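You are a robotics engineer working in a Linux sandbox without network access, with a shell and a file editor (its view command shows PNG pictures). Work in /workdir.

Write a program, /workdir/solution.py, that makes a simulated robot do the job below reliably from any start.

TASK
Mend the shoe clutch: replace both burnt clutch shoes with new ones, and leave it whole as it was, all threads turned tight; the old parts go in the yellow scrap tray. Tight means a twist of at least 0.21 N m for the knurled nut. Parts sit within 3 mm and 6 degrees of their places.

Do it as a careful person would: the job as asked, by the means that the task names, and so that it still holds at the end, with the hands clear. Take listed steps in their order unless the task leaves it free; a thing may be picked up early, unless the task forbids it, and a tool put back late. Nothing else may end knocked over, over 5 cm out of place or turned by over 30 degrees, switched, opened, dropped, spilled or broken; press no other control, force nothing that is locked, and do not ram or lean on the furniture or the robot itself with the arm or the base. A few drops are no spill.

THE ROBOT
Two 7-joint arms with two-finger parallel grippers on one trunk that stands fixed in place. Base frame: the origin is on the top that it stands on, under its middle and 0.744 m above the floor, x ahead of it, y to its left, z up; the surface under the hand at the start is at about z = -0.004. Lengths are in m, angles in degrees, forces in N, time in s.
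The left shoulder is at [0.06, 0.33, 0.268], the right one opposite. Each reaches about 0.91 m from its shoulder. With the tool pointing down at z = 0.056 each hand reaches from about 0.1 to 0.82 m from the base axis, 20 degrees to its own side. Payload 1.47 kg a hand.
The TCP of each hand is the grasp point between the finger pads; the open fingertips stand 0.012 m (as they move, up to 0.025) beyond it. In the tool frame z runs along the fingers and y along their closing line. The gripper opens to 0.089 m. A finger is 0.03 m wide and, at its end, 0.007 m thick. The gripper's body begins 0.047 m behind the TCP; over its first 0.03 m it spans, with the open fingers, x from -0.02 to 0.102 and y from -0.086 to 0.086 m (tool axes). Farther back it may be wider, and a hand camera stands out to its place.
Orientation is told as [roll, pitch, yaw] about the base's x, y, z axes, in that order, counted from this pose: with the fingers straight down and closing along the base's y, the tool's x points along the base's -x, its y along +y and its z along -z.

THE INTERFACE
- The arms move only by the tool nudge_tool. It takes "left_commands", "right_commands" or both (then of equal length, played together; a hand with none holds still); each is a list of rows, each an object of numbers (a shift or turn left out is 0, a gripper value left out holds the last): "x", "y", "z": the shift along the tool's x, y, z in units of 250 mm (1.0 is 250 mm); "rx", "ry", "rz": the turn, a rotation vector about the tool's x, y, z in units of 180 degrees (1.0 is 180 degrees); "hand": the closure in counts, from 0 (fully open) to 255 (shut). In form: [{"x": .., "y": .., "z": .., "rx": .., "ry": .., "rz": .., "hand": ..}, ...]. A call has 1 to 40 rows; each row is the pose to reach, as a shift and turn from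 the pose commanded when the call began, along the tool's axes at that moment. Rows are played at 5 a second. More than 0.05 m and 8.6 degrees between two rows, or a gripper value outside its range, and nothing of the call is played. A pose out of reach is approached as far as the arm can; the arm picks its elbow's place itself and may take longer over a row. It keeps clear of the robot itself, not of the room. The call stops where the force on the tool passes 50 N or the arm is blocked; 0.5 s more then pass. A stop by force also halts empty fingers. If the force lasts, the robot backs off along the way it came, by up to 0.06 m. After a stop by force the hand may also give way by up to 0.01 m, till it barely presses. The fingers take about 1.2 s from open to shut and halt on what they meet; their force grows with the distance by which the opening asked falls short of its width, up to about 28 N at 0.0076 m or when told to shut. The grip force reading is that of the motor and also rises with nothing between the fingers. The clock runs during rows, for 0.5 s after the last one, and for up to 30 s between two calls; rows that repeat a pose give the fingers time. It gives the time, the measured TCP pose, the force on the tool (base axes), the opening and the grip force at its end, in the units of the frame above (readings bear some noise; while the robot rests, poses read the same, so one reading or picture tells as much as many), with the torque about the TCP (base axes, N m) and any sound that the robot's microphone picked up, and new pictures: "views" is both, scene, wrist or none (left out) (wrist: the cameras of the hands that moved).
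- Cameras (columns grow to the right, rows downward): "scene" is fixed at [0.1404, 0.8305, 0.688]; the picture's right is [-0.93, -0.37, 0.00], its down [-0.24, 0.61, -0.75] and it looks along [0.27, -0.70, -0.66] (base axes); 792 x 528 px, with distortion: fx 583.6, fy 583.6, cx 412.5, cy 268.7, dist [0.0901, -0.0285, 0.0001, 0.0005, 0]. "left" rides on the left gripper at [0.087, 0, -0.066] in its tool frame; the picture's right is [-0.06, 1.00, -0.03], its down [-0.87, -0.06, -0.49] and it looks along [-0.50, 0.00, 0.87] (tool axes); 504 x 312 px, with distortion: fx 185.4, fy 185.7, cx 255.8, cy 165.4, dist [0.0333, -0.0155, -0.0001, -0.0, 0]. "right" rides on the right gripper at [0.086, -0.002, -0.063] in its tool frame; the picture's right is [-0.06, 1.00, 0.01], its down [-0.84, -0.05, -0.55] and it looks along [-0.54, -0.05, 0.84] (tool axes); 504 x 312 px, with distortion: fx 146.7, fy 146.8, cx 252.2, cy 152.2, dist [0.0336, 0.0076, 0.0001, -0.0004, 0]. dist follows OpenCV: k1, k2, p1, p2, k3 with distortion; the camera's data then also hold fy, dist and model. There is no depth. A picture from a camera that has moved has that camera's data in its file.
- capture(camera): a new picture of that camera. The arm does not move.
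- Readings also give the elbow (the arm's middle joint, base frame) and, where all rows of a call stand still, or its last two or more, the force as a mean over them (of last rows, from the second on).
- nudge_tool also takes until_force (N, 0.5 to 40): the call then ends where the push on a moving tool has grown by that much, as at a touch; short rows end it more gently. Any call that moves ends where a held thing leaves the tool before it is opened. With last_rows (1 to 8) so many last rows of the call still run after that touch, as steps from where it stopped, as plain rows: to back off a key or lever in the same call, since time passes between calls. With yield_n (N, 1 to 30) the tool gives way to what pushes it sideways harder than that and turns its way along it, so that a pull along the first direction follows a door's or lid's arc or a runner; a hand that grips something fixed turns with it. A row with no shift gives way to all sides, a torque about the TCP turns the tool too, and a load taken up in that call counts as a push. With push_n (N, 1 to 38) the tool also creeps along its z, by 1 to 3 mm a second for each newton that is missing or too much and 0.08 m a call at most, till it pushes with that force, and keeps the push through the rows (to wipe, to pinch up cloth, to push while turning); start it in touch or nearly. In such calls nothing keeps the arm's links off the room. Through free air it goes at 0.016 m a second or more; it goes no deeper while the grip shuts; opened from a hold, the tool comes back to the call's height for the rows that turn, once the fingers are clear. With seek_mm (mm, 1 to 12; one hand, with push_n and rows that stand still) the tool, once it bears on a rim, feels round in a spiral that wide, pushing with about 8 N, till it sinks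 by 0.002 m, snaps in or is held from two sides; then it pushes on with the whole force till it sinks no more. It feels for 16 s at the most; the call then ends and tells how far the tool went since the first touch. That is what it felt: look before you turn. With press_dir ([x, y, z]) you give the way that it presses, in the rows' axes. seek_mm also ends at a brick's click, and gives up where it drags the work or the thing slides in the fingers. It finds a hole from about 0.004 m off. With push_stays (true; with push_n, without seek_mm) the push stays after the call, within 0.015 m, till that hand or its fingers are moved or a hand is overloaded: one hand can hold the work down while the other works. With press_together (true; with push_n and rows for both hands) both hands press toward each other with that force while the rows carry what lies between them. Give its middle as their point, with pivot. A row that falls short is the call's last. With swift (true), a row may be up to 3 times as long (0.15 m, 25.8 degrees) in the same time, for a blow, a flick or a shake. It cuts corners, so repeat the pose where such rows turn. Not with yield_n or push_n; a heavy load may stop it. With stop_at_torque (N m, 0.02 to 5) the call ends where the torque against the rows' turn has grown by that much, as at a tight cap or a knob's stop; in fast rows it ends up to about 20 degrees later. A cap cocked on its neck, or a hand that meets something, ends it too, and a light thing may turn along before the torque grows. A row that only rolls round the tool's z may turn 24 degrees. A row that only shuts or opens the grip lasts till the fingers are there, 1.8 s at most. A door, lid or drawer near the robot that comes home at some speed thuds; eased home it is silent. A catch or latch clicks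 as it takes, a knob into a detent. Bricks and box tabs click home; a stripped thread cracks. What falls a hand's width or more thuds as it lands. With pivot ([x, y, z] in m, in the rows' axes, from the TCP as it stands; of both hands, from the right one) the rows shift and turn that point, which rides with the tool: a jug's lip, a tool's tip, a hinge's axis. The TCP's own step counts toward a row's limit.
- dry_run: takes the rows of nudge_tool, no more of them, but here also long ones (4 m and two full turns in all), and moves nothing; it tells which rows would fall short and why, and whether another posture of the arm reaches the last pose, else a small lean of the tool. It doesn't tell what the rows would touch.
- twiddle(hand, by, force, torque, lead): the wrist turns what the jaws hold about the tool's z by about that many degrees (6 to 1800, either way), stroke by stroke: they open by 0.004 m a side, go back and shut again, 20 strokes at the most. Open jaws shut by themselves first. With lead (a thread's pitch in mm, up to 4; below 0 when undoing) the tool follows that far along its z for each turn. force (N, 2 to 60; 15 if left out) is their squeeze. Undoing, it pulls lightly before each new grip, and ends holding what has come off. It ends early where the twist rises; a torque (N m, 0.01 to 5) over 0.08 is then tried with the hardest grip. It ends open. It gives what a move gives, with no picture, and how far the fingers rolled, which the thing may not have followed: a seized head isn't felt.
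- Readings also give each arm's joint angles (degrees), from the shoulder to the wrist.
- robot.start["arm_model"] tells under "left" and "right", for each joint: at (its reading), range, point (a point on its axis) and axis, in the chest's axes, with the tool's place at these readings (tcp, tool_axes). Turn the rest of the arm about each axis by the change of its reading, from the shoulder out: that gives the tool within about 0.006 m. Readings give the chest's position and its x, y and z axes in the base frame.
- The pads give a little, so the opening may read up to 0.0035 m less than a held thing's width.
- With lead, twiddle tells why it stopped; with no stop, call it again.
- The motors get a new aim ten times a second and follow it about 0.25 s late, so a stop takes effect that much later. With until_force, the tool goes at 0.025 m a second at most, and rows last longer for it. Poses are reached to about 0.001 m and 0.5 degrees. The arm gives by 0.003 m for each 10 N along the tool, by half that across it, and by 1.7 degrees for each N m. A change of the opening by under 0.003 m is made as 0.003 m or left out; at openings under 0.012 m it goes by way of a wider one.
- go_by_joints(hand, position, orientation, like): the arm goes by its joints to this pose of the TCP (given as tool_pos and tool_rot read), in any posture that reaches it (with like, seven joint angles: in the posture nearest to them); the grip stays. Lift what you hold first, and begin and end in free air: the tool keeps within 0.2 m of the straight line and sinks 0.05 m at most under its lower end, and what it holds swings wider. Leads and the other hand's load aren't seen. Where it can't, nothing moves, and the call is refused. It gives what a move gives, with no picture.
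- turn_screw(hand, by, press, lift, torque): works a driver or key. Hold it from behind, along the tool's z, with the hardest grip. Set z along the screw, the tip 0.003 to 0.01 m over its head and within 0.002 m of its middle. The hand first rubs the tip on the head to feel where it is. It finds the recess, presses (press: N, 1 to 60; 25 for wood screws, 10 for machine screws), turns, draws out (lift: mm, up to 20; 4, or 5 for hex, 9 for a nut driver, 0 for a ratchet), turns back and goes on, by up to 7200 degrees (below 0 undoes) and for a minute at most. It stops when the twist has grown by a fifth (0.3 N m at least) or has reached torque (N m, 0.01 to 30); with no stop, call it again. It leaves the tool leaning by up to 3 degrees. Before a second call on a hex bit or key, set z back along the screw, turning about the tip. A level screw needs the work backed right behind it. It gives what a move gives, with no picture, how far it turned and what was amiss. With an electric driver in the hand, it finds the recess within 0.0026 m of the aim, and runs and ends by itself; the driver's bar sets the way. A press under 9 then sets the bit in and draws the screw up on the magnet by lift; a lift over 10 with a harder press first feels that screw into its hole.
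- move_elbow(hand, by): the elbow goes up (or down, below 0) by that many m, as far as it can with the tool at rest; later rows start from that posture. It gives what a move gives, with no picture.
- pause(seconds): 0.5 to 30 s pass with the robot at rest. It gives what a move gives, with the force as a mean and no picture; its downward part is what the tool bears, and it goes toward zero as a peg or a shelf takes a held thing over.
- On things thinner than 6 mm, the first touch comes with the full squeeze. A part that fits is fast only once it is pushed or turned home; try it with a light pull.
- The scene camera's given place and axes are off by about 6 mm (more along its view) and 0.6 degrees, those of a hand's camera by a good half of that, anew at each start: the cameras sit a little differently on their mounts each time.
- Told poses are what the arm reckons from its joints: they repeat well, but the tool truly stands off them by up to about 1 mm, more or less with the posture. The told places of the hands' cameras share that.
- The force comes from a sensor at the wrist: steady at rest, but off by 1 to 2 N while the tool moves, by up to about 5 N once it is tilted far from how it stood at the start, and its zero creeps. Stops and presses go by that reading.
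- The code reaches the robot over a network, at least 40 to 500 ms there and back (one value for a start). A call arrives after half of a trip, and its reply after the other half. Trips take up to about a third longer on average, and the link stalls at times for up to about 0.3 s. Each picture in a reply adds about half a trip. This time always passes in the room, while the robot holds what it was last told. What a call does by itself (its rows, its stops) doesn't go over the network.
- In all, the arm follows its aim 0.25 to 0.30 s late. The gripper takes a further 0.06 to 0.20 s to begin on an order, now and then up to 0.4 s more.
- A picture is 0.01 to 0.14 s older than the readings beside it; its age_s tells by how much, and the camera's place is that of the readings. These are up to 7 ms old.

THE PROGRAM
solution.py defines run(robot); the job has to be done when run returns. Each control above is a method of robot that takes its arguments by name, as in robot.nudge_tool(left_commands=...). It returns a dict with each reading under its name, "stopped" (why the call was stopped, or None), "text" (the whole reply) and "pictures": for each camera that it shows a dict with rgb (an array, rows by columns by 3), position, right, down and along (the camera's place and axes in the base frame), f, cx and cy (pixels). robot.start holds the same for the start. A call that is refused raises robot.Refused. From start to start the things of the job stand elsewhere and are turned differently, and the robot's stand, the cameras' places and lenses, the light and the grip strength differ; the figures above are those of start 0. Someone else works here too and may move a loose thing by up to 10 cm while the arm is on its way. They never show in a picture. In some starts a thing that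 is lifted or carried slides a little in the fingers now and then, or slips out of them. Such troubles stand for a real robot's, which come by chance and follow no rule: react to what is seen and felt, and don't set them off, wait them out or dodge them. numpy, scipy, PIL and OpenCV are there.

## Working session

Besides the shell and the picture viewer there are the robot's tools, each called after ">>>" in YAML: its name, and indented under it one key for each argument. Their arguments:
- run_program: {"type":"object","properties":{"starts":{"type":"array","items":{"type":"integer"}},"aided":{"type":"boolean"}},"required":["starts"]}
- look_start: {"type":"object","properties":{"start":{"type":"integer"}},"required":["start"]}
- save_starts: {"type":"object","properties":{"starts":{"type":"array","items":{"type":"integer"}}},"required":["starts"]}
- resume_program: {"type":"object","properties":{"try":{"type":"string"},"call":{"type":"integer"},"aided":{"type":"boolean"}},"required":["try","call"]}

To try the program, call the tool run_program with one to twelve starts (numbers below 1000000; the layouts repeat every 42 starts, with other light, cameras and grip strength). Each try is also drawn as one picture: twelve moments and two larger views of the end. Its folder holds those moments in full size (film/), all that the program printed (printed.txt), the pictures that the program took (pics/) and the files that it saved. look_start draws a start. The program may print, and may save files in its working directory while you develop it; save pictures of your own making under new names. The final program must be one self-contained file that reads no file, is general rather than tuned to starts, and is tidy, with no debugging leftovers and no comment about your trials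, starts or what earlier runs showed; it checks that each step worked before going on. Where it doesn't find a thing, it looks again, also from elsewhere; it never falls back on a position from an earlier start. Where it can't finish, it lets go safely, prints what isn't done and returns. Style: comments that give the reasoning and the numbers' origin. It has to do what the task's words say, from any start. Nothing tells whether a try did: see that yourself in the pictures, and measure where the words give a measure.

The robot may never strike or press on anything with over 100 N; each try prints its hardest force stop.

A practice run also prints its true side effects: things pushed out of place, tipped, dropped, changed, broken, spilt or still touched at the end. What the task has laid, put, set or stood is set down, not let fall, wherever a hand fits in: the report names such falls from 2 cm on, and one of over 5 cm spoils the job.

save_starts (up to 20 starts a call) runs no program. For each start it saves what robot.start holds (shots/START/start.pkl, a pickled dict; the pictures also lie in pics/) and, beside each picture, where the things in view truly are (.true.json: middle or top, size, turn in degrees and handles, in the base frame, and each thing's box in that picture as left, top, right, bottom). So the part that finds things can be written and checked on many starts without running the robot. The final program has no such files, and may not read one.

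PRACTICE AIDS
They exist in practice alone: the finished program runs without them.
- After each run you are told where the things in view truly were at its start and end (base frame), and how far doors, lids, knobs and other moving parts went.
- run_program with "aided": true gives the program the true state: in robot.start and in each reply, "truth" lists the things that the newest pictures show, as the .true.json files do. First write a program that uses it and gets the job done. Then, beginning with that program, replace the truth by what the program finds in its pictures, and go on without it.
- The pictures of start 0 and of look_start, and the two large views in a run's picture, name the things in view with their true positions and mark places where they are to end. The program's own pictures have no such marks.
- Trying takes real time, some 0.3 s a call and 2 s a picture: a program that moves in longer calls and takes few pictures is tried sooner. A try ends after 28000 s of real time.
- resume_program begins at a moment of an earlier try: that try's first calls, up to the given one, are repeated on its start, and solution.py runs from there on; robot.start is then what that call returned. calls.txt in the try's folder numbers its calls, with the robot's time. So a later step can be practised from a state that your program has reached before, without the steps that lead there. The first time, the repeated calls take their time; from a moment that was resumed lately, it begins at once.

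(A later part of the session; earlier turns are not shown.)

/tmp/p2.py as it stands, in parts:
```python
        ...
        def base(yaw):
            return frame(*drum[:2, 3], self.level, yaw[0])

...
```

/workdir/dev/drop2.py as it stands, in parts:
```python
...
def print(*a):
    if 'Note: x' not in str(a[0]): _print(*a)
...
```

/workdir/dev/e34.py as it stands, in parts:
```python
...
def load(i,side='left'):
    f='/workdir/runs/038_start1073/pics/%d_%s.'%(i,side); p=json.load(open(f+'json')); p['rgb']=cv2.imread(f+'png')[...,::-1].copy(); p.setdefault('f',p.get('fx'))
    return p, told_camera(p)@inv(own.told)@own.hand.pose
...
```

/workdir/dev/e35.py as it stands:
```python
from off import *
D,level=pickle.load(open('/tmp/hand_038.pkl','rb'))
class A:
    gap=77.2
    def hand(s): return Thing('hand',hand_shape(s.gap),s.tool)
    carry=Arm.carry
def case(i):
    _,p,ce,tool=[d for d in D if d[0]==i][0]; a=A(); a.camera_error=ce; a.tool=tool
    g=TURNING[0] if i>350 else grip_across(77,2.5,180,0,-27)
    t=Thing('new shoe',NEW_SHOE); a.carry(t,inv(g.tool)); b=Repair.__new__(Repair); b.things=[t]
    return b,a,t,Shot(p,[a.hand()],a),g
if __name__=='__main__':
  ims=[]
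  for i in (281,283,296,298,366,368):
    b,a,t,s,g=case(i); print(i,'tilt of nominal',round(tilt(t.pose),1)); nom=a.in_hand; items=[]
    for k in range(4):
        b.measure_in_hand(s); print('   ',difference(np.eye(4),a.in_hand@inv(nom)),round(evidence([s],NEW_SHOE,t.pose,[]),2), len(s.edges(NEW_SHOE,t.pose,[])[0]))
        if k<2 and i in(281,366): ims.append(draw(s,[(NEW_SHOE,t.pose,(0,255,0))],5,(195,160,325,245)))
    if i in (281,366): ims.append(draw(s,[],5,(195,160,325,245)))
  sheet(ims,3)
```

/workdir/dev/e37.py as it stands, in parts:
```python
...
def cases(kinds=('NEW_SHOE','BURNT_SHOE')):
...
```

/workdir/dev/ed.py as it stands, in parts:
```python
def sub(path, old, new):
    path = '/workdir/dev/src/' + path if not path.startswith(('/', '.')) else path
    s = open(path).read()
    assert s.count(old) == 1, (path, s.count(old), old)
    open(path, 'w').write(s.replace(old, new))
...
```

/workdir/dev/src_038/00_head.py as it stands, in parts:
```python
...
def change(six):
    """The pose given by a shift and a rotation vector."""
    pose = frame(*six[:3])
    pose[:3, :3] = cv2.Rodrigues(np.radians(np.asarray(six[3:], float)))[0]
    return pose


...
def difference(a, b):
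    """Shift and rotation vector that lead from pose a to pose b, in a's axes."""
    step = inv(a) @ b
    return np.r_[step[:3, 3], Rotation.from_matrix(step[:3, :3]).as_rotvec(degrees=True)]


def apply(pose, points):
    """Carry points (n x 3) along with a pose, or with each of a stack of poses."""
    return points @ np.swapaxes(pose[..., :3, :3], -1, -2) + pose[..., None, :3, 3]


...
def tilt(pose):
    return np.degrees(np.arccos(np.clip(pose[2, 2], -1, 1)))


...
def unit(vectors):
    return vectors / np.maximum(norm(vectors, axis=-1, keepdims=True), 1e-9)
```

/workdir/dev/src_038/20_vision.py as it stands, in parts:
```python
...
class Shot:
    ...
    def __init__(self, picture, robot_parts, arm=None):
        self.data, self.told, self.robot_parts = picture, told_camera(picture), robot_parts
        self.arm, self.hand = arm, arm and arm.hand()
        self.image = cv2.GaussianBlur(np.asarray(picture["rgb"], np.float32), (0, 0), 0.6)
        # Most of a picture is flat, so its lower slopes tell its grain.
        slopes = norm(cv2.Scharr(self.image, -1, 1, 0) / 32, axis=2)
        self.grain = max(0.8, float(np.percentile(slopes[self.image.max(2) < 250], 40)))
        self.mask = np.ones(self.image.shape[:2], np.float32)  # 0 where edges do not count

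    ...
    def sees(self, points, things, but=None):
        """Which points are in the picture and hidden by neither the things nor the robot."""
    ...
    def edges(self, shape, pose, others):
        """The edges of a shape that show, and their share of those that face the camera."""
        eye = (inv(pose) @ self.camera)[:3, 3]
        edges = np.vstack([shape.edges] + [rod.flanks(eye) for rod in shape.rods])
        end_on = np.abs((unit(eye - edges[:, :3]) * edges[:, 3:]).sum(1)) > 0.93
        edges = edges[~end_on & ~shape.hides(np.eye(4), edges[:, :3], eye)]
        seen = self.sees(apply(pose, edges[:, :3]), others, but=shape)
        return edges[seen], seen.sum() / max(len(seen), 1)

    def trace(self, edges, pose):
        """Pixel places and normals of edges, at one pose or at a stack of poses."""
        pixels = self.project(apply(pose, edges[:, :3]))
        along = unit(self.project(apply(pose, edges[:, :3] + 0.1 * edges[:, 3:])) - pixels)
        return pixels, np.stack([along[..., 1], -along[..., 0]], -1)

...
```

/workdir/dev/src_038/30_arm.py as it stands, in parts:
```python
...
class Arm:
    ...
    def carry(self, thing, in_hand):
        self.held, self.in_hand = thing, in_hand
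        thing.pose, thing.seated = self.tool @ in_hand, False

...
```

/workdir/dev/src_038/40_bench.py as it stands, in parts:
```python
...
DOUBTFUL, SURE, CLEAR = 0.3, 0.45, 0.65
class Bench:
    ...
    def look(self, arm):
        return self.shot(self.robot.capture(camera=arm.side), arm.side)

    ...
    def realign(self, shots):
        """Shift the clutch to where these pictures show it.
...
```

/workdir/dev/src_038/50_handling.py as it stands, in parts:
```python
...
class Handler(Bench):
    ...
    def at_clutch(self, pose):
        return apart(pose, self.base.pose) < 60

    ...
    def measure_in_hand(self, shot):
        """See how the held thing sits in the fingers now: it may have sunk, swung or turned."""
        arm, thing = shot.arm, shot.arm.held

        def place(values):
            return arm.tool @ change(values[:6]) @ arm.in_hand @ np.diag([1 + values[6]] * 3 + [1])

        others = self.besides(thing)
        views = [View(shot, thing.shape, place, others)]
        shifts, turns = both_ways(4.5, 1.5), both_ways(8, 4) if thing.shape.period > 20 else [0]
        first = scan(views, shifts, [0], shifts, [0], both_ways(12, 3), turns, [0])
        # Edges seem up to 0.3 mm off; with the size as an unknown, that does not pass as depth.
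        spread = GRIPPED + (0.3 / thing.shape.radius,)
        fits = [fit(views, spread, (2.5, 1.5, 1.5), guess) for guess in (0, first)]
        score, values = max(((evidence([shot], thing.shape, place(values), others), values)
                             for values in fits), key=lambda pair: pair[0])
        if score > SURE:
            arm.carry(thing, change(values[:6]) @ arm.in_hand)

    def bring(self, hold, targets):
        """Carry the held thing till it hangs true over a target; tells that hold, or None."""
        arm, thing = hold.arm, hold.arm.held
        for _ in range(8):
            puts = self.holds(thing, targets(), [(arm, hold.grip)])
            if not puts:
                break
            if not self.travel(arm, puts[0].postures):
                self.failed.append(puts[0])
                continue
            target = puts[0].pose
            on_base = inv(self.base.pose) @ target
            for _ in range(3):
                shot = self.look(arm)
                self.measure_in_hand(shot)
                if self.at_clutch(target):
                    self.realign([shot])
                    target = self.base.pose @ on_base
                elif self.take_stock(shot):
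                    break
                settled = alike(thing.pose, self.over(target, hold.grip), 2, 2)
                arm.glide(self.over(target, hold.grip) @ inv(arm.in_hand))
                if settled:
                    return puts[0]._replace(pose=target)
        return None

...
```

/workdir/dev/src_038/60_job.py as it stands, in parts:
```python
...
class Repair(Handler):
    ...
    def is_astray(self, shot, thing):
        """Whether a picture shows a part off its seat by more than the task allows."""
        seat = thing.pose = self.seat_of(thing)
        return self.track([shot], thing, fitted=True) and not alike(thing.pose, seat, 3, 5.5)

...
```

```bash
cd /workdir && cat dev/e37.py dev/e38.py; ls /tmp/hand_*.pkl; cat dev/ed.py
```

```text
from off import *
import off, e35
def cases(kinds=('NEW_SHOE','BURNT_SHOE')):
    for f in sorted(glob.glob('/tmp/hand_0*_start*.pkl')):
        for d in pickle.load(open(f,'rb')):
            if d['shape'] not in kinds: continue
            a=e35.A(); a.gap=d['gap']; a.camera_error=d['ce']; a.tool=d['tool']; t=Thing(d['name'],getattr(off,d['shape'])); a.carry(t,d['before'])
            b=Repair.__new__(Repair); b.things=[t]; mid=apply(t.pose,np.array([[0,0,10.]]))[0]
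            tr=[x for x in d['truth'] or [] if 'centre' in x and norm(np.array(x['centre'])*1000-mid)<20 and t.name.split()[-1] in x['name']]
            yield f[10:-4].replace('_start','s')+'.%d'%d['i'],b,a,t,Shot(d['pic'],[a.hand()],a),tr[0] if tr else None
    for i in (281,283,285,288,290,296,298,300,318,366,368,370,420):
        b,a,t,s,g=e35.case(i); yield '038s1073.%d'%i,b,a,t,s,None
def elev(t,s):
    e=(inv(t.pose)@s.camera)[:3,3]; z=e[2]-20 if e[2]>10 else -e[2]
    return np.degrees(np.arctan2(z,norm(e[:2])))
if __name__=='__main__':
  E=[]
  for k,b,a,t,s,tr in cases():
    e=elev(t,s); E.append(e)
    if e<28:
        nom=a.in_hand; t0=tilt(t.pose); b.measure_in_hand(s)
        print(k,t.name[:3],'elev %.0f'%e,difference(np.eye(4),a.in_hand@inv(nom)),'tilt nom %.1f est %.1f'%(t0,tilt(t.pose)),tr and ('true',tr['tilt'],'dyaw %.1f'%wrap(tr['yaw']-heading(t.pose),30)))
  print(np.histogram(E,np.arange(-10,91,10)))
from e37 import *
import time
E0=Shot.edges
def folded(tol):
    def edges(s,shape,pose,others):
        e,share=E0(s,shape,pose,others); eye=(inv(pose)@s.camera)[:3,3]
        if not len(e): return e,share
        far=norm(e[:,:3]-eye,axis=1); rays=unit(e[:,:3]-eye)
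        return e[~((cdist(rays,rays)*far[:,None]<tol)&(far[:,None]>far+4)).any(1)],share
    return edges
C=[c for c in cases() if (elev(c[3],c[4])<28 or sum(map(ord,c[0]))%7==0) and (c[5] or c[0].startswith('038')) and c[0]!='038s1073.318']
def trial(name,f,perts=(0,5,-5,10,-10)):
    A=[];t0=time.process_time()
    for k,b,a,t,s,tr in C:
        nom=a.in_hand; e=elev(t,s); true=tr['tilt'] if tr else None; row=[]
        for p in perts:
            piv=nom@frame(-5,0,12); M=frame(*piv[:3,3]); a.carry(t,M@frame(pitch=p)@inv(M)@nom); f(b,s)
            row.append(abs(tilt(t.pose)-true) if tr else norm(difference(nom,a.in_hand)[3:]))
        a.carry(t,nom); A.append((k,e,row))
    for lo,hi in((-9,15),(15,28),(28,99)):
        X=np.array([r for k,e,r in A if lo<=e<hi]); print(name,(lo,hi),len(X),'mean',X.mean(0),'>3:',(X>3).sum(0),'max',X.max(0).round())
    print('   %.2f s each'%((time.process_time()-t0)/len(C)/len(perts)),[(k,np.round(r).astype(int).tolist()) for k,e,r in A if max(r)>3.5][:10],flush=True)
if __name__=='__main__':
    for tol in map(float,sys.argv[1:]):
        Shot.edges=folded(tol) if tol else E0; trial('tol%s'%tol,Handler.measure_in_hand)
/tmp/hand_024_start0.pkl
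/tmp/hand_025_start11.pkl
/tmp/hand_025_start12.pkl
/tmp/hand_025_start17.pkl
/tmp/hand_025_start18.pkl
/tmp/hand_025_start4.pkl
/tmp/hand_025_start9.pkl
/tmp/hand_028_start19.pkl
/tmp/hand_028_start26.pkl
/tmp/hand_028_start30.pkl
/tmp/hand_028_start38.pkl
/tmp/hand_028_start4.pkl
/tmp/hand_028_start8.pkl
/tmp/hand_029_start26.pkl
/tmp/hand_029_start27.pkl
/tmp/hand_029_start31.pkl
/tmp/hand_029_start33.pkl
/tmp/hand_029_start37.pkl
/tmp/hand_029_start4.pkl
/tmp/hand_029_start8.pkl
/tmp/hand_030_start1008.pkl
/tmp/hand_030_start1011.pkl
/tmp/hand_030_start1017.pkl
/tmp/hand_030_start1020.pkl
/tmp/hand_032_start1025.pkl
/tmp/hand_032_start1026.pkl
/tmp/hand_032_start1031.pkl
/tmp/hand_032_start1034.pkl
/tmp/hand_032_start1035.pkl
/tmp/hand_033_start1038.pkl
/tmp/hand_033_start1040.pkl
/tmp/hand_033_start1041.pkl
/tmp/hand_033_start1044.pkl
/tmp/hand_033_start1045.pkl
/tmp/hand_033_start1046.pkl
/tmp/hand_034_start1039.pkl
/tmp/hand_034_start1049.pkl
/tmp/hand_034_start1050.pkl
/tmp/hand_034_start1052.pkl
/tmp/hand_034_start1054.pkl
/tmp/hand_034_start1056.pkl
/tmp/hand_034_start1058.pkl
/tmp/hand_034_start1059.pkl
/tmp/hand_037_start1062.pkl
/tmp/hand_037_start1067.pkl
/tmp/hand_037_start1068.pkl
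/tmp/hand_038.pkl
/tmp/hand_039_start1073.pkl
def sub(path, old, new):
    path = '/workdir/dev/src/' + path if not path.startswith(('/', '.')) else path
    s = open(path).read()
    assert s.count(old) == 1, (path, s.count(old), old)
    open(path, 'w').write(s.replace(old, new))
def between(path, a, b, new):
    path = '/workdir/dev/src/' + path if not path.startswith(('/', '.')) else path
    s = open(path).read()
    i = s.index(a); j = s.index(b, i) if b else len(s)
    open(path, 'w').write(s[:i] + new + s[j:])
```

```bash
cd /workdir/dev && cat off.py e35.py | head -60 && python3 - <<'P'
from ed import *
sub('20_vision.py', '''        self.arm, self.hand = arm, arm and arm.hand()
''', '''        self.arm, self.hand, self.load = arm, arm and arm.hand(), arm and arm.held
''')
sub('20_vision.py', '''        seen = self.sees(apply(pose, edges[:, :3]), others, but=shape)
        return edges[seen], seen.sum() / max(len(seen), 1)
''', '''        seen = self.sees(apply(pose, edges[:, :3]), others, but=shape)
        edges, share = edges[seen], seen.sum() / max(len(seen), 1)
        if self.load and self.load.shape is shape and shape in SHOES:
            # A held shoe may show edge-on. Of edges that blur into one, only the nearest counts.
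            rays, depths = unit(edges[:, :3] - eye), norm(edges[:, :3] - eye, axis=1)[:, None]
            edges = edges[~((cdist(rays, rays) * depths < 1.5) & (depths > depths.T + 4)).any(1)]
        return edges, share
''')
P
grep -n "class A" -A8 e35.py
```

```text
"""offline helpers: load the source parts, logs and pictures"""
import glob, json, pickle, os, sys, cv2, numpy as np
np.set_printoptions(precision=2, suppress=True, linewidth=170)
for _p in sorted(glob.glob('/workdir/dev/src/*.py')): exec(compile(open(_p).read(), _p, 'exec'))
def T(t): return frame(t['centre'][0]*1000, t['centre'][1]*1000, t['foot_top_z'][0]*1000, t['yaw'])
class Fake:
    class Refused(Exception): pass
    def __init__(s, start): s.start = start
def start_of(n): return pickle.load(open(f'/workdir/shots/{n}/start.pkl', 'rb'))
def truth_of(n):
    out = {}
    for f in glob.glob(f'/workdir/shots/{n}/pics/*.true.json'):
        j = json.load(open(f)); j = j if isinstance(j, list) else j.get('things', j)
        for t in j:
            if 'centre' in t: out[(t['name'], round(t['centre'][0], 2), round(t['centre'][1], 2))] = t
    return list(out.values())
def load_run(d):
    """log with the pictures put back"""
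    L = pickle.load(open(f'{d}/log.pkl', 'rb'))
    files = {c: sorted(glob.glob(f'{d}/pics/*_{c}.png'), key=lambda f: int(os.path.basename(f).split('_')[0])) for c in ('left', 'right', 'scene')}
    for name, kw, r in L:
        if isinstance(r, dict):
            for c, p in r['pictures'].items():
                f = files[c].pop(0); p['rgb'] = cv2.imread(f)[..., ::-1].copy(); p['file'] = f
    return L
def draw(shot, items, scale=2, box=None, hide=True):
    im = cv2.resize(np.ascontiguousarray(np.asarray(shot.data['rgb'])[..., ::-1]), None, fx=scale, fy=scale, interpolation=cv2.INTER_CUBIC)
    for shape, pose, col, *o in items:
        e = shot.edges(shape, pose, o[0] if o else [])[0] if hide else shape.edges
        for u, v in shot.project(apply(pose, e[:, :3])):
            if abs(u) < 3000 and abs(v) < 3000: cv2.circle(im, (int(((u+.5)*scale-.5)*16), int(((v+.5)*scale-.5)*16)), 12, col, -1, cv2.LINE_AA, 4)
    if box is not None:
        x0, y0, x1, y1 = [int(b*scale) for b in box]
        im = cv2.warpAffine(im, np.float32([[1, 0, -x0], [0, 1, -y0]]), (x1-x0, y1-y0))
    return im
def sheet(ims, cols, out='/workdir/dev/s1.png', labels=None):
    h = max(i.shape[0] for i in ims); w = max(i.shape[1] for i in ims); rows = -(-len(ims)//cols)
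    S = np.zeros((rows*h, cols*w, 3), np.uint8)
    for k, i in enumerate(ims):
        S[k//cols*h:k//cols*h+i.shape[0], k % cols*w:k % cols*w+i.shape[1]] = i
        if labels: cv2.putText(S, str(labels[k]), (k % cols*w+3, k//cols*h+14), 0, 0.5, (0, 255, 255), 1)
    cv2.imwrite(out, S)
def ray(shot, u, v):
    d = shot.data; K = np.array([[d['f'], 0, d['cx']], [0, d.get('fy', d['f']), d['cy']], [0, 0, 1.]])
    x, y = cv2.undistortPoints(np.array([[[u, v]]], float), K, np.array(d.get('dist', np.zeros(5)), float))[0, 0]
    return shot.camera[:3, 3], unit(shot.camera[:3, :3] @ [x, y, 1])
def ground(shot, u, v, z):
    o, r = ray(shot, u, v); return o + r*(z-o[2])/r[2]
def run_shots(d):
    """arms, [(call index, camera name, Shot)], truths of a recorded run"""
    L = load_run(d); F = Fake(L[0][2]); arms = {s: Arm(F, s) for s in ('left', 'right')}
    out, tr = [], {}
    for i, (n, kw, r) in enumerate(L):
        if not isinstance(r, dict): continue
        for a in arms.values():
            if a.side+'_tool_pos' in r: a.read(r)
        for c, p in r['pictures'].items():
            parts = [MAST] + [x for a in arms.values() for x in (a.column, a.limbs(a.joints, a.side != c), a.hand())]
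            out.append((i, c, Shot(p, parts, arms.get(c))))
        for t in r.get('truth') or []:
3:class A:
4-    gap=77.2
5-    def hand(s): return Thing('hand',hand_shape(s.gap),s.tool)
6-    carry=Arm.carry
7-def case(i):
8-    _,p,ce,tool=[d for d in D if d[0]==i][0]; a=A(); a.camera_error=ce; a.tool=tool
9-    g=TURNING[0] if i>350 else grip_across(77,2.5,180,0,-27)
10-    t=Thing('new shoe',NEW_SHOE); a.carry(t,inv(g.tool)); b=Repair.__new__(Repair); b.things=[t]
11-    return b,a,t,Shot(p,[a.hand()],a),g
```

```bash
cd /workdir/dev && cat > e40.py <<'P'
from e37 import *
import off
E0=off.evidence; S=[]
def ev(*a):
    v=E0(*a); S.append(v); return v
off.evidence=ev
R={}
for k,b,a,t,s,tr in cases(('NEW_SHOE','BURNT_SHOE','NUT','DRUM','PLATE')):
    S.clear(); nom=a.in_hand; b.measure_in_hand(s)
    R.setdefault(t.name,[]).append((max(S),k,norm(difference(nom,a.in_hand)[3:]).round(1),tr and tr.get('tilt'),tilt(t.pose).round(1)))
for n,r in R.items():
    r.sort(key=lambda x:x[0]); print(n,len(r),np.percentile([x[0] for x in r],[1,5,25,50]),[(round(float(x[0]),2),)+x[1:] for x in r[:6]])
P
OMP_NUM_THREADS=1 python3 e40.py 2>&1 | sed 's/np.float64//g'; OMP_NUM_THREADS=1 python3 e38.py 0
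```

```text
nut 158 [0.28 0.4  0.57 0.67] [(0.24, '033s1038.674', (0.0), 25, (0.2)), (0.24, '033s1038.644', (0.0), 26, (0.2)), (0.31, '030s1017.421', (0.0), None, (0.3)), (0.34, '033s1038.661', (0.0), 26, (0.1)), (0.35, '033s1038.629', (0.0), 26, (0.1)), (0.37, '030s1017.511', (0.0), None, (0.2))]
drum 174 [0.05 0.06 0.12 0.72] [(0.03, '028s19.432', (0.0), None, (0.1)), (0.04, '028s30.304', (0.0), None, (0.1)), (0.05, '028s26.266', (0.0), None, (0.8)), (0.05, '028s30.283', (0.0), None, (0.6)), (0.06, '028s26.323', (0.0), None, (0.1)), (0.06, '028s30.321', (0.0), None, (0.1))]
side plate 104 [0.66 0.69 0.75 0.81] [(0.58, '034s1052.294', (0.6), 0, (0.6)), (0.66, '025s9.253', (0.7), 0, (0.5)), (0.67, '029s33.263', (0.9), 0, (1.1)), (0.69, '028s8.158', (0.4), 0, (0.4)), (0.69, '029s31.284', (0.3), 0, (0.3)), (0.69, '029s8.234', (0.4), 0, (0.4))]
burnt shoe 124 [0.59 0.66 0.75 0.79] [(0.22, '028s19.213', (0.0), 50, (50.1)), (0.57, '024s0.158', (9.8), 179, (0.4)), (0.63, '029s27.222', (0.4), 0, (0.3)), (0.64, '024s0.160', (2.5), 179, (2.6)), (0.65, '028s19.231', (1.0), 0, (0.8)), (0.65, '024s0.162', (0.3), 177, (0.2))]
new shoe 145 [0.61 0.64 0.75 0.8 ] [(0.31, '038s1073.318', (0.0), None, (0.2)), (0.61, '038s1073.420', (2.4), None, (90.2)), (0.61, '038s1073.290', (1.0), None, (10.1)), (0.62, '038s1073.370', (2.6), None, (90.5)), (0.62, '038s1073.368', (2.8), None, (97.2)), (0.63, '038s1073.298', (1.2), None, (9.6))]
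tol0.0 (-9, 15) 37 mean [0.95 2.07 0.83 1.94 0.75] >3: [ 1 11  1  7  0] max [3. 5. 4. 8. 2.]
tol0.0 (15, 28) 26 mean [1.26 1.58 1.4  1.82 1.56] >3: [0 2 1 2 1] max [ 3.  5.  5. 10. 10.]
tol0.0 (28, 99) 26 mean [1.42 1.56 1.37 1.82 1.73] >3: [1 3 1 5 4] max [3. 4. 3. 4. 6.]
   0.12 s each [('025s17.167', [0, 0, 1, 5, 1]), ('025s9.140', [3, 4, 3, 4, 1]), ('028s19.213', [0, 5, 5, 10, 10]), ('028s4.248', [1, 1, 0, 2, 6]), ('029s31.183', [2, 2, 2, 8, 0]), ('029s4.247', [1, 1, 0, 2, 5]), ('038s1073.281', [1, 5, 4, 1, 1]), ('038s1073.283', [1, 5, 1, 2, 1]), ('038s1073.285', [1, 5, 1, 1, 1]), ('038s1073.288', [1, 5, 1, 1, 1])]
```

```bash
cd /workdir/dev && cat > e41.py <<'P'
from e37 import *
import off
E0=off.evidence; S=[]
def ev(*a):
    v=E0(*a); S.append(v); return v
off.evidence=ev
R={}
for k,b,a,t,s,tr in cases(('NUT','DRUM')):
    S.clear(); nom=a.in_hand; b.measure_in_hand(s)
    R.setdefault((t.name,k.split('.')[0]),[]).append((round(float(max(S)),2),tr and tr.get('tilt')))
for n,r in R.items():
    if min(x[0] for x in r)<0.52: print(n,r[:14])
P
OMP_NUM_THREADS=1 python3 e41.py 2>&1 | cut -c1-220
```

```text
('nut', '025s9') [(0.58, 0), (0.6, 2), (0.49, 1), (0.5, 1), (0.51, 3)]
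('nut', '028s19') [(0.41, 0)]
('drum', '028s19') [(0.79, 9), (0.77, 1), (0.16, None), (0.16, None), (0.14, None), (0.14, None), (0.09, None), (0.12, None), (0.08, None), (0.09, None), (0.11, None), (0.06, None), (0.06, None), (0.03, None)]
('drum', '028s26') [(0.89, 2), (0.89, 0), (0.05, None), (0.06, None), (0.16, None), (0.14, None), (0.13, None), (0.13, None), (0.13, None), (0.13, None), (0.12, None), (0.11, None), (0.15, None), (0.15, None)]
('drum', '028s30') [(0.86, 0), (0.08, None), (0.05, None), (0.09, None), (0.07, None), (0.04, None), (0.06, None), (0.06, None), (0.08, None)]
('drum', '028s4') [(0.71, 0), (0.11, None), (0.11, None), (0.07, None), (0.09, None), (0.08, None), (0.09, None), (0.1, None), (0.11, None), (0.06, None), (0.07, None), (0.07, None), (0.08, None), (0.06, None)]
('nut', '029s31') [(0.84, 0), (0.5, 0), (0.51, 2)]
('nut', '029s8') [(0.71, 0), (0.46, 0), (0.48, 2)]
('nut', '030s1017') [(0.87, 0), (0.61, 2), (0.63, 2), (0.31, None), (0.37, None), (0.54, None), (0.74, None)]
('nut', '030s1020') [(0.64, 0), (0.5, 0)]
('nut', '032s1031') [(0.82, 0), (0.47, 0)]
('nut', '032s1035') [(0.53, 0), (0.5, 0)]
('nut', '033s1038') [(0.71, 0), (0.59, 0), (0.85, 4), (0.84, 1), (0.65, 0), (0.37, 27), (0.35, 26), (0.24, 26), (0.37, 26), (0.34, 26), (0.24, 25), (0.4, 24), (0.58, 0), (0.77, 0)]
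('nut', '033s1044') [(0.58, 0), (0.66, 0), (0.65, 2), (0.66, 4), (0.69, 3), (0.83, 0), (0.45, 10), (0.57, 9), (0.58, 10), (0.6, 8), (0.66, 0), (0.61, 2)]
('nut', '033s1045') [(0.58, 1), (0.54, 0), (0.56, 2), (0.72, 4), (0.73, 2), (0.51, 0), (0.52, 2), (0.47, 16), (0.65, 7), (0.67, 1), (0.79, 0)]
('nut', '033s1046') [(0.71, 0), (0.58, 0), (0.74, 11), (0.79, 8), (0.81, 4), (0.75, 0), (0.45, 18), (0.4, 12), (0.6, 0), (0.6, 3), (0.62, 0)]
('new shoe', '038s1073') [(0.66, None), (0.64, None), (0.66, None), (0.66, None), (0.61, None), (0.67, None), (0.63, None), (0.63, None), (0.31, None), (0.66, None), (0.62, None), (0.62, None), (0.61, None)]
```

```bash
cd /workdir/dev && python3 - <<'P'
from ed import *
sub('50_handling.py', '''        """See how the held thing sits in the fingers now: it may have sunk, swung or turned."""
''', '''        """See how far the held thing has sunk, swung or turned; tells whether it showed."""
''')
sub('50_handling.py', '''            arm.carry(thing, change(values[:6]) @ arm.in_hand)

''', '''            arm.carry(thing, change(values[:6]) @ arm.in_hand)
        return score > SURE

''')
sub('50_handling.py', '''            on_base = inv(self.base.pose) @ target
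            for _ in range(3):
                shot = self.look(arm)
                self.measure_in_hand(shot)
                if self.at_clutch(target):
                    self.realign([shot])
''', '''            seat, on_base = self.at_clutch(target), inv(self.base.pose) @ target
            for will_do in (False, not seat, not seat):  # only a seat needs the last millimetre
                shot = self.look(arm)
                measured = self.measure_in_hand(shot)
                if seat and thing.shape in SHOES and not measured:
                    return None  # it has swung too far to go on its pins: set it aside first
                if seat:
                    self.realign([shot])
''')
sub('50_handling.py', '''                if settled:
                    return puts[0]''', '''                if settled or will_do:
                    return puts[0]''')
P
grep -n "bring\|measure_in_hand" rec.py; cat rec.py | head -80; ls /workdir/runs | tail -20
```

```text
58:def _t_bring(s, pre, r, hold, targets):
60:for _c, _n, _t in ((Bench, 'realign', _t_realign), (Handler, 'measure_in_hand', _t_inhand), (Bench, 'track', _t_track), (Arm, 'play', _t_play), (Handler, 'lower', _t_lower), (Handler, 'reach', _t_reach), (Handler, 'bring', _t_bring)): _spy(_c, _n, _t)


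# ---- practice only: record every call for replay ----
import pickle as _pickle, time as _time, traceback as _tb
_NOTES = []
def note(*a):
    _NOTES.append('[%d] t=%s ' % (len(REC.log) - 1, REC.now) + ' '.join(np.array2string(x, precision=2, suppress_small=True, max_line_width=200) if isinstance(x, np.ndarray) else '%.2f' % x if isinstance(x, float) else str(x) for x in a))
class _Rec:
    def __init__(s, robot):
        s._r = robot; s.start = robot.start; s.Refused = robot.Refused; s.truth = {}; s.now = 0
        s.log = [('start', {}, s._slim(robot.start))]
    def _slim(s, r):
        r = dict(r); s.now = r.get('time_s', s.now)
        r['pictures'] = {k: {a: b for a, b in p.items() if a != 'rgb'} for k, p in (r.get('pictures') or {}).items()}
        if r.get('truth'): s.truth = r['truth']
        return r
    def __getattr__(s, name):
        f = getattr(s._r, name)
        def call(**kw):
            try: r = f(**kw)
            except s.Refused as e:
                s.log.append((name, kw, str(e))); note('REFUSED', name, e); raise
            s.log.append((name, kw, s._slim(r)))
            odd = [l for l in r['text'].split('\n') if not l.startswith(('left_', 'right_', 'chest', 'time_s', 'taken', 'pictures', 'head pan')) and 'joints allow' not in l and 'by as much as was asked' not in l]
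            if odd and name not in ('dry_run', 'capture'): note(name, ' | '.join(odd)[:260])
            return r
        return call
_run = run
def run(robot):
    global REC
    REC = _Rec(robot); t = _time.process_time()
    try: _run(REC)
    except Exception: note(_tb.format_exc()); print(_tb.format_exc()[-400:])
    finally:
        note('cpu %.0f s' % (_time.process_time() - t))
        _pickle.dump(REC.log, open('log.pkl', 'wb')); open('notes.txt', 'w').write('\n'.join(_NOTES) + '\n')
def _spy(cls, name, tell):
    f = getattr(cls, name)
    def g(self, *a, **k):
        pre = tell(self, None, None, *a, **k); r = f(self, *a, **k); tell(self, pre, [r], *a, **k); return r
    setattr(cls, name, g)
def _t_realign(s, pre, r, shots):
    if r is None: return s.base.pose
    note('realign', shots[0].arm.side, (s.base.pose - pre)[:3, 3], heading(s.base.pose) - heading(pre), '->', s.base.pose[:3, 3])
def _t_inhand(s, pre, r, shot):
    a = shot.arm
    if r is None: return a.in_hand
    note('in hand', a.held.name, difference(np.eye(4), a.in_hand @ inv(pre)), 'ev', float(evidence([shot], a.held.shape, a.held.pose, s.besides(a.held))), 'gap', a.gap, *_truth_of(a.held))
def _t_track(s, pre, r, shots, thing, *a, **k):
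    if r is None: return thing.pose
    note('track', thing.name, r[0], difference(pre, thing.pose)[[0, 1, 2, 5]], 'ev', float(evidence(shots, thing.shape, thing.pose, s.besides(thing))), *_truth_of(thing))
def _t_play(s, pre, r, rows, gap=None, **k):
    if r is not None: note('  play', s.side, len(rows), np.asarray(rows[-1], float), gap, k, '-> z', s.tool[2, 3], 'gap', s.gap, 'F', s.force, 'T', float(s.twist), 'j7', s.joints[6], 'STOP' if s.stopped else '')
def _t_lower(s, pre, r, arm, target, *a, **k):
    if r is not None: note('lower', arm.held.name, r[0], difference(target, arm.held.pose), *_truth_of(arm.held))
def _t_reach(s, pre, r, hold, thing):
    note('REACH' if r is None else 'reached %s' % r[0], thing.name, hold.arm.side, 'cost', float(hold.cost), thing.pose[:3, 3])
def _t_bring(s, pre, r, hold, targets):
    if r is not None: note('BROUGHT', r[0].pose[:3, 3], heading(r[0].pose), 'tilt', tilt(r[0].pose)) if r[0] is not None else note('NOT brought')
for _c, _n, _t in ((Bench, 'realign', _t_realign), (Handler, 'measure_in_hand', _t_inhand), (Bench, 'track', _t_track), (Arm, 'play', _t_play), (Handler, 'lower', _t_lower), (Handler, 'reach', _t_reach), (Handler, 'bring', _t_bring)): _spy(_c, _n, _t)
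def _truth_of(thing, truth=None):
    best = None; e = thing.shape.edges[:, :3]; mid = apply(thing.pose, np.array([[0, 0, e[:, 2].max() / 2]]))[0]; foot = apply(thing.pose, e)[:, 2].min() if tilt(thing.pose) > 3 else thing.pose[2, 3]
    for t in truth or REC.truth or []:
        if 'centre' in t and thing.name.split()[-1] in t['name'] and ('burnt' in t['name']) == ('burnt' in thing.name):
            c = np.array(t['centre']) * 1000; d = norm(c - mid)
            if best is None or d < best[0]: best = d, np.r_[c[:2] - mid[:2], t['foot_top_z'][0] * 1000 - foot], wrap(t['yaw'] - heading(thing.pose), min(thing.shape.period, 30)), t['tilt']
    return best and ('| true-est', best[1], 'yaw %.1f tilt %.0f' % best[2:]) or ()
037_start1062
037_start1064
037_start1065
037_start1066
037_start1067
037_start1068
037_start1069
038_start1072
038_start1073
038_start1074
038_start1075
038_start1076
038_start1077
038_start1078
038_start1079
038_start1080
038_start1081
038_start1082
038_start1083
039_start1073
```

```bash
cd /workdir && ls runs/038_start1081 runs/039_start1073 && cat runs/038_start1081/printed.txt | head -20; grep -n "DRUM" dev/src/10_shapes.py; sed -n '/^def drum/,/^def /p' dev/src/10_shapes.py | head -30; grep -h "track drum" runs/03[2349]_*/notes.txt | tail -5
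```

```text
runs/038_start1081:
calls.txt
film
film.png
pics
printed.txt
solution.py

runs/039_start1073:
calls.txt
film
film.png
log.pkl
notes.txt
pics
printed.txt
solution.py
The nut took 0.34 N m.
The clutch is mended.
133:PLATE_SEAT, DRUM_SEAT, NUT_SEAT = 54, 35.7, 83.3
199:DRUM = Shape([], [Solid(0, 33.9, 57.9), Solid(33.9, 47.6, 16)],
205:PARTS = (HUB, *SHOES, PLATE, DRUM, NUT, TRAY)  # these may show in new places as the job goes on
[194] t=421.8 track drum False [ 0.  0. -0. -0.] ev 0.27 | true-est [-0.85  0.57  0.93] yaw 0.1 tilt 0
[232] t=524.2 track drum True [-0.24 -0.09 -0.   -0.04] ev 0.85 | true-est [-0.66  0.73  0.93] yaw 0.1 tilt 0
[249] t=559.3 track drum True [0.26 0.24 0.   0.15] ev 0.85 | true-est [-0.82  0.42  0.93] yaw -0.0 tilt 0
[261] t=588.6 track drum True [0.29 0.28 0.   0.16] ev 0.86 | true-est [-0.83  0.21  1.1 ] yaw 0.5 tilt 0
[386] t=872.1 track drum True [ 0.22  0.28  0.   -0.03] ev 0.90 | true-est [-0.47  0.56  1.39] yaw 0.6 tilt 0
```

```bash
cd /workdir && for d in runs/03[23479]_*; do echo -n "$(basename $d) "; grep -h "track drum\|lower drum" $d/notes.txt | tail -3 | sed 's/\[[0-9]*\] t=[0-9.]* //; s/  */ /g' | cut -c1-95 | tr '\n' ';'; echo; done | tail -24
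```

```text
033_start1046 lower drum True [-0.09 -0.26 -0.14 -0.28 0.19 0.01] | true-est [-0.33 0.3 0.04] yaw 0.6 tilt 0;track drum True [-0.42 -0.22 0. 0.16] ev 0.82 | true-est [ 0.02 0.53 -0.1 ] yaw 0.5 tilt 0;track drum True [-0.57 -0.21 0. 0.13] ev 0.89 | true-est [-0.15 0.35 0.09] yaw 0.5 tilt 0;
033_start1047 lower drum True [-0.44 -0.26 0.26 -0.15 0.13 -0.25] | true-est [-0.25 0.06 -1.09] yaw 0.3 tilt ;track drum True [-0.68 -0.28 0. -0.37] ev 0.93 | true-est [-0.09 0.31 0.17] yaw 0.4 tilt 0;track drum True [-0.81 -0.3 0. -0.5 ] ev 0.89 | true-est [-0.15 0.07 0.16] yaw 0.4 tilt 0;
033_start1048 lower drum True [-0.03 -0.06 -0.16 -0.04 -0.06 0.13] | true-est [ 0.5 0.71 -0.14] yaw 0.5 tilt ;track drum True [ 0.26 -0.14 0. 0.19] ev 0.90 | true-est [ 0.19 0.6 -0.3 ] yaw 0.4 tilt 0;track drum True [ 0.6 -0.47 0. -0.29] ev 0.90 | true-est [ 0.06 0.53 -0.15] yaw 0.4 tilt 0;
034_start1039 lower drum True [-0.16 0.3 0.31 0.15 0.15 0.17] | true-est [ 0.1 -0.46 0.21] yaw -0.3 tilt 0;track drum True [-0.4 0.1 0. 0.17] ev 0.88 | true-est [ 0.23 -0.16 0.52] yaw -0.3 tilt 0;track drum True [-0.32 0.46 0. -0.06] ev 0.87 | true-est [-0. -0.14 0.47] yaw -0.1 tilt 0;
034_start1049 lower drum True [ 0.05 -0.63 -0.52 -0.18 0.19 0.12] | true-est [-0.14 0.66 0.93] yaw 0.1 tilt 1;track drum True [0.53 0.16 0. 0.19] ev 0.94 | true-est [-0.06 -0.15 0.41] yaw -0.0 tilt 0;track drum True [0.28 0.02 0. 0.15] ev 0.93 | true-est [0.11 0.5 0.32] yaw 0.1 tilt 0;
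034_start1050 lower drum True [ 0.15 -0.41 -0.33 -0.22 0.2 0.27] | true-est [0.89 0.09 0.69] yaw 0.4 tilt 0;track drum True [0.25 0.3 0. 0.24] ev 0.88 | true-est [ 1.19 -0.45 1.36] yaw 0.4 tilt 0;track drum True [-0.16 0.45 0. 0.14] ev 0.89 | true-est [ 1.02 -0.24 1.14] yaw 0.4 tilt 0;
034_start1051 lower drum True [-0.17 -0.44 -0.43 -0.26 0.01 0.17] | true-est [0.1 0.24 0.93] yaw 0.6 tilt 0;track drum True [0.13 0.06 0. 0.33] ev 0.84 | true-est [ 0.07 -0.25 0.5 ] yaw 0.4 tilt 0;track drum True [ 0.38 -0. 0. 0.38] ev 0.82 | true-est [-0.09 -0.05 0.64] yaw 0.4 tilt 0;
034_start1052 lower drum True [-0.29 -0.21 -0.26 -0.07 0.31 -0.2 ] | true-est [-0.97 0.71 1.56] yaw 0.4 tilt ;track drum True [ 0.08 0.06 0. -0.29] ev 0.75 | true-est [-1.06 0.39 1.3 ] yaw 0.5 tilt 0;track drum True [-0.07 0.19 0. -0.44] ev 0.86 | true-est [-0.94 0.45 1.43] yaw 0.7 tilt 0;
034_start1053 lower drum True [ 0.01 0.13 0.26 -0.1 0.1 -0.24] | true-est [0.35 0.4 0.07] yaw -0.1 tilt 0;track drum True [ 0.54 0.51 0. -0.09] ev 0.91 | true-est [ 0.15 -0.16 0.32] yaw -0.2 tilt 0;track drum True [0.48 0.72 0. 0.07] ev 0.90 | true-est [-0.28 0.1 0.49] yaw -0.3 tilt 0;
034_start1054 lower drum True [-0.27 -0.03 0.05 -0.09 0.12 0.2 ] | true-est [ 0.24 0.91 -0.35] yaw 0.5 tilt 0;track drum True [ 0.26 0.82 0. -0.24] ev 0.89 | true-est [-0.57 -0.01 -0.29] yaw -0.0 tilt 0;track drum True [0.37 0.92 0. 0.01] ev 0.87 | true-est [-0.08 0.09 -0.07] yaw -0.0 tilt 0;
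034_start1055 lower drum True [ 0.37 -0.02 0.81 -0.02 -0.23 0.2 ] | true-est [-0.98 -0.42 -0.8 ] yaw -0.0 til;track drum True [-0.28 -0.46 0. 0.02] ev 0.91 | true-est [-0.62 0.2 0. ] yaw 0.1 tilt 0;track drum True [-0.18 -0.47 0. 0.07] ev 0.91 | true-est [-0.75 0.31 -0.22] yaw 0.1 tilt 0;
034_start1056 lower drum True [-0.94 0.36 0.1 0.12 -0.07 0.18] | true-est [-0.16 -0.11 -0.14] yaw 0.5 tilt 0;track drum True [-0.2 -0.18 0. 0.18] ev 0.93 | true-est [-1.07 -0.11 0.96] yaw 0.5 tilt 0;track drum True [-0.36 -0.09 0. 0.21] ev 0.92 | true-est [0.63 0.19 0.58] yaw 0.5 tilt 0;
034_start1057 lower drum True [ 0.1 -0. -0.53 0.12 -0.05 -0.17] | true-est [-0.26 0.3 0.26] yaw -0.5 tilt 0;track drum True [ 0. 0.28 0. -0.43] ev 0.88 | true-est [-0.08 0.01 0.73] yaw -0.2 tilt 0;track drum True [-0.04 -0.05 0. -0.33] ev 0.87 | true-est [-0.45 0.39 0.91] yaw -0.3 tilt 0;
034_start1058 lower drum True [ 0.36 0.21 0.05 0.29 -0.14 -0.16] | true-est [ 0.19 -0.12 -0.09] yaw -0.0 tilt;track drum True [ 0.29 -0.3 0. -0.26] ev 0.89 | true-est [-0.07 0.16 -0.04] yaw 0.1 tilt 0;track drum True [ 0.14 -0.4 0. -0.18] ev 0.93 | true-est [-0.2 0.3 0.29] yaw 0.1 tilt 0;
034_start1059 lower drum True [-0.02 0.33 0.08 -0.1 0.02 -0.12] | true-est [-0.62 0.56 0.75] yaw 0.3 tilt 0;track drum True [ 0.4 0.65 0. -0.05] ev 0.91 | true-est [0.25 0.09 0.83] yaw 0.3 tilt 0;track drum True [ 0.3 0.64 0. -0.32] ev 0.90 | true-est [ 0.9 -0.02 1.16] yaw 0.4 tilt 0;
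037_start1060 lower drum True [ 0.26 0.13 -0.43 -0.04 -0.15 -0.17] | true-est [0.73 0.24 0.28] yaw 0.4 tilt 0;track drum True [ 0.55 -0.02 0. -0.12] ev 0.92 | true-est [ 0.34 0.23 -0.15] yaw 0.3 tilt 0;track drum True [-0.18 -0.12 0. -0.56] ev 0.90 | true-est [-0.17 0.06 0.17] yaw -0.1 tilt 0;
037_start1062 lower drum True [-0.31 -0.65 0.35 -0.04 -0.01 -0.35] | true-est [ 0.49 -0.02 -0.59] yaw 0.6 til;track drum True [-0.18 -0.45 0. -0.11] ev 0.92 | true-est [ 0.51 -0.26 0.76] yaw 0.4 tilt 0;track drum True [-0.51 -0.26 0. -0.37] ev 0.92 | true-est [0.65 0.33 0.82] yaw 0.6 tilt 0;
037_start1064 lower drum True [-0.23 -0.98 2.65 -0.24 -0.02 -0.3 ] | true-est [-1.18 0.88 -0.11] yaw 0.3 tilt;track drum True [-0.75 0.17 0. -0.1 ] ev 0.88 | true-est [-0.24 0.17 -0.46] yaw 0.1 tilt 0;track drum True [-0.73 0.36 0. -0.17] ev 0.90 | true-est [-0.42 0.55 -0.36] yaw 0.1 tilt 0;
037_start1065 lower drum True [ 0.36 -0.66 0.33 0.17 0.17 0.05] | true-est [ 0.69 -0.64 0.51] yaw 0.6 tilt 0;track drum True [-0.13 -0.43 0. 0.04] ev 0.93 | true-est [ 1.33 -0.6 0.84] yaw 0.6 tilt 0;track drum True [-0.23 -0.35 0. 0.05] ev 0.89 | true-est [1.35 0.25 0.53] yaw 0.5 tilt 0;
037_start1066 lower drum True [-0.06 0.04 -0.11 -0.08 -0.12 -0.2 ] | true-est [0.37 0.59 0.41] yaw -0.3 tilt ;track drum True [0.08 0.19 0. 0.16] ev 0.91 | true-est [0.24 0.41 0.3 ] yaw -0.7 tilt 0;track drum True [ 0.04 -0.07 0. 0.04] ev 0.87 | true-est [ 0.29 -0.34 0.47] yaw -0.3 tilt 0;
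037_start1067 lower drum True [-0.12 -0.17 0.78 0.16 0.06 0. ] | true-est [ 0.66 0.4 -0.87] yaw 0.1 tilt 0;track drum True [ 0.04 -0.3 0. 0.21] ev 0.78 | true-est [ 0.52 0.37 -0.1 ] yaw -0.1 tilt 0;track drum True [-0.39 -0.47 0. 0.18] ev 0.83 | true-est [ 0.19 0.6 -0.04] yaw -0.0 tilt 0;
037_start1068 lower drum True [-0.67 0.11 -0.62 -0.09 0.17 -0.07] | true-est [-0.1 -0.51 0.75] yaw 0.6 tilt 0;track drum True [-0.67 0.11 0. 0.15] ev 0.81 | true-est [-0.07 -0.44 0.12] yaw 0.4 tilt 0;track drum True [-0.66 0.08 0. 0.05] ev 0.89 | true-est [-0.42 -0.57 0.3 ] yaw 0.3 tilt 0;
037_start1069 lower drum True [-0. -0.12 0.15 0.04 0.1 0.15] | true-est [-0.93 -0.77 -1.06] yaw -0.1 tilt 0;track drum True [0.17 0.16 0. 0.29] ev 0.94 | true-est [ 0.04 -0.08 -0.91] yaw -0.2 tilt 0;track drum True [0.19 0.11 0. 0.18] ev 0.91 | true-est [-0.28 -0.63 -0.93] yaw -0.0 tilt 0;
039_start1073 lower drum True [-0.23 0.3 -0.07 -0.01 0.04 0.19] | true-est [-0.52 0.62 1.17] yaw 0.5 tilt 0;track drum True [0.29 0.28 0. 0.16] ev 0.86 | true-est [-0.83 0.21 1.1 ] yaw 0.5 tilt 0;track drum True [ 0.22 0.28 0. -0.03] ev 0.90 | true-est [-0.47 0.56 1.39] yaw 0.6 tilt 0;
```

```bash
cd /workdir/dev && python3 - <<'P'
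from ed import *
sub('60_job.py', '''        """Whether a picture shows a part off its seat by more than the task allows."""
''', '''        """Whether a picture shows a part off its seat by about what the task allows, or more."""
''')
sub('60_job.py', 'seat, 3, 5.5)', 'seat, 3, 4.5)')
P
rm -rf src_040; cp -r src src_040; cd .. && dev/build.sh && cp solution.py dev/final_040.py && awk 'length>100' solution.py && dev/build.sh dev/rec.py
```

```text
2167 lines
2234 lines
```

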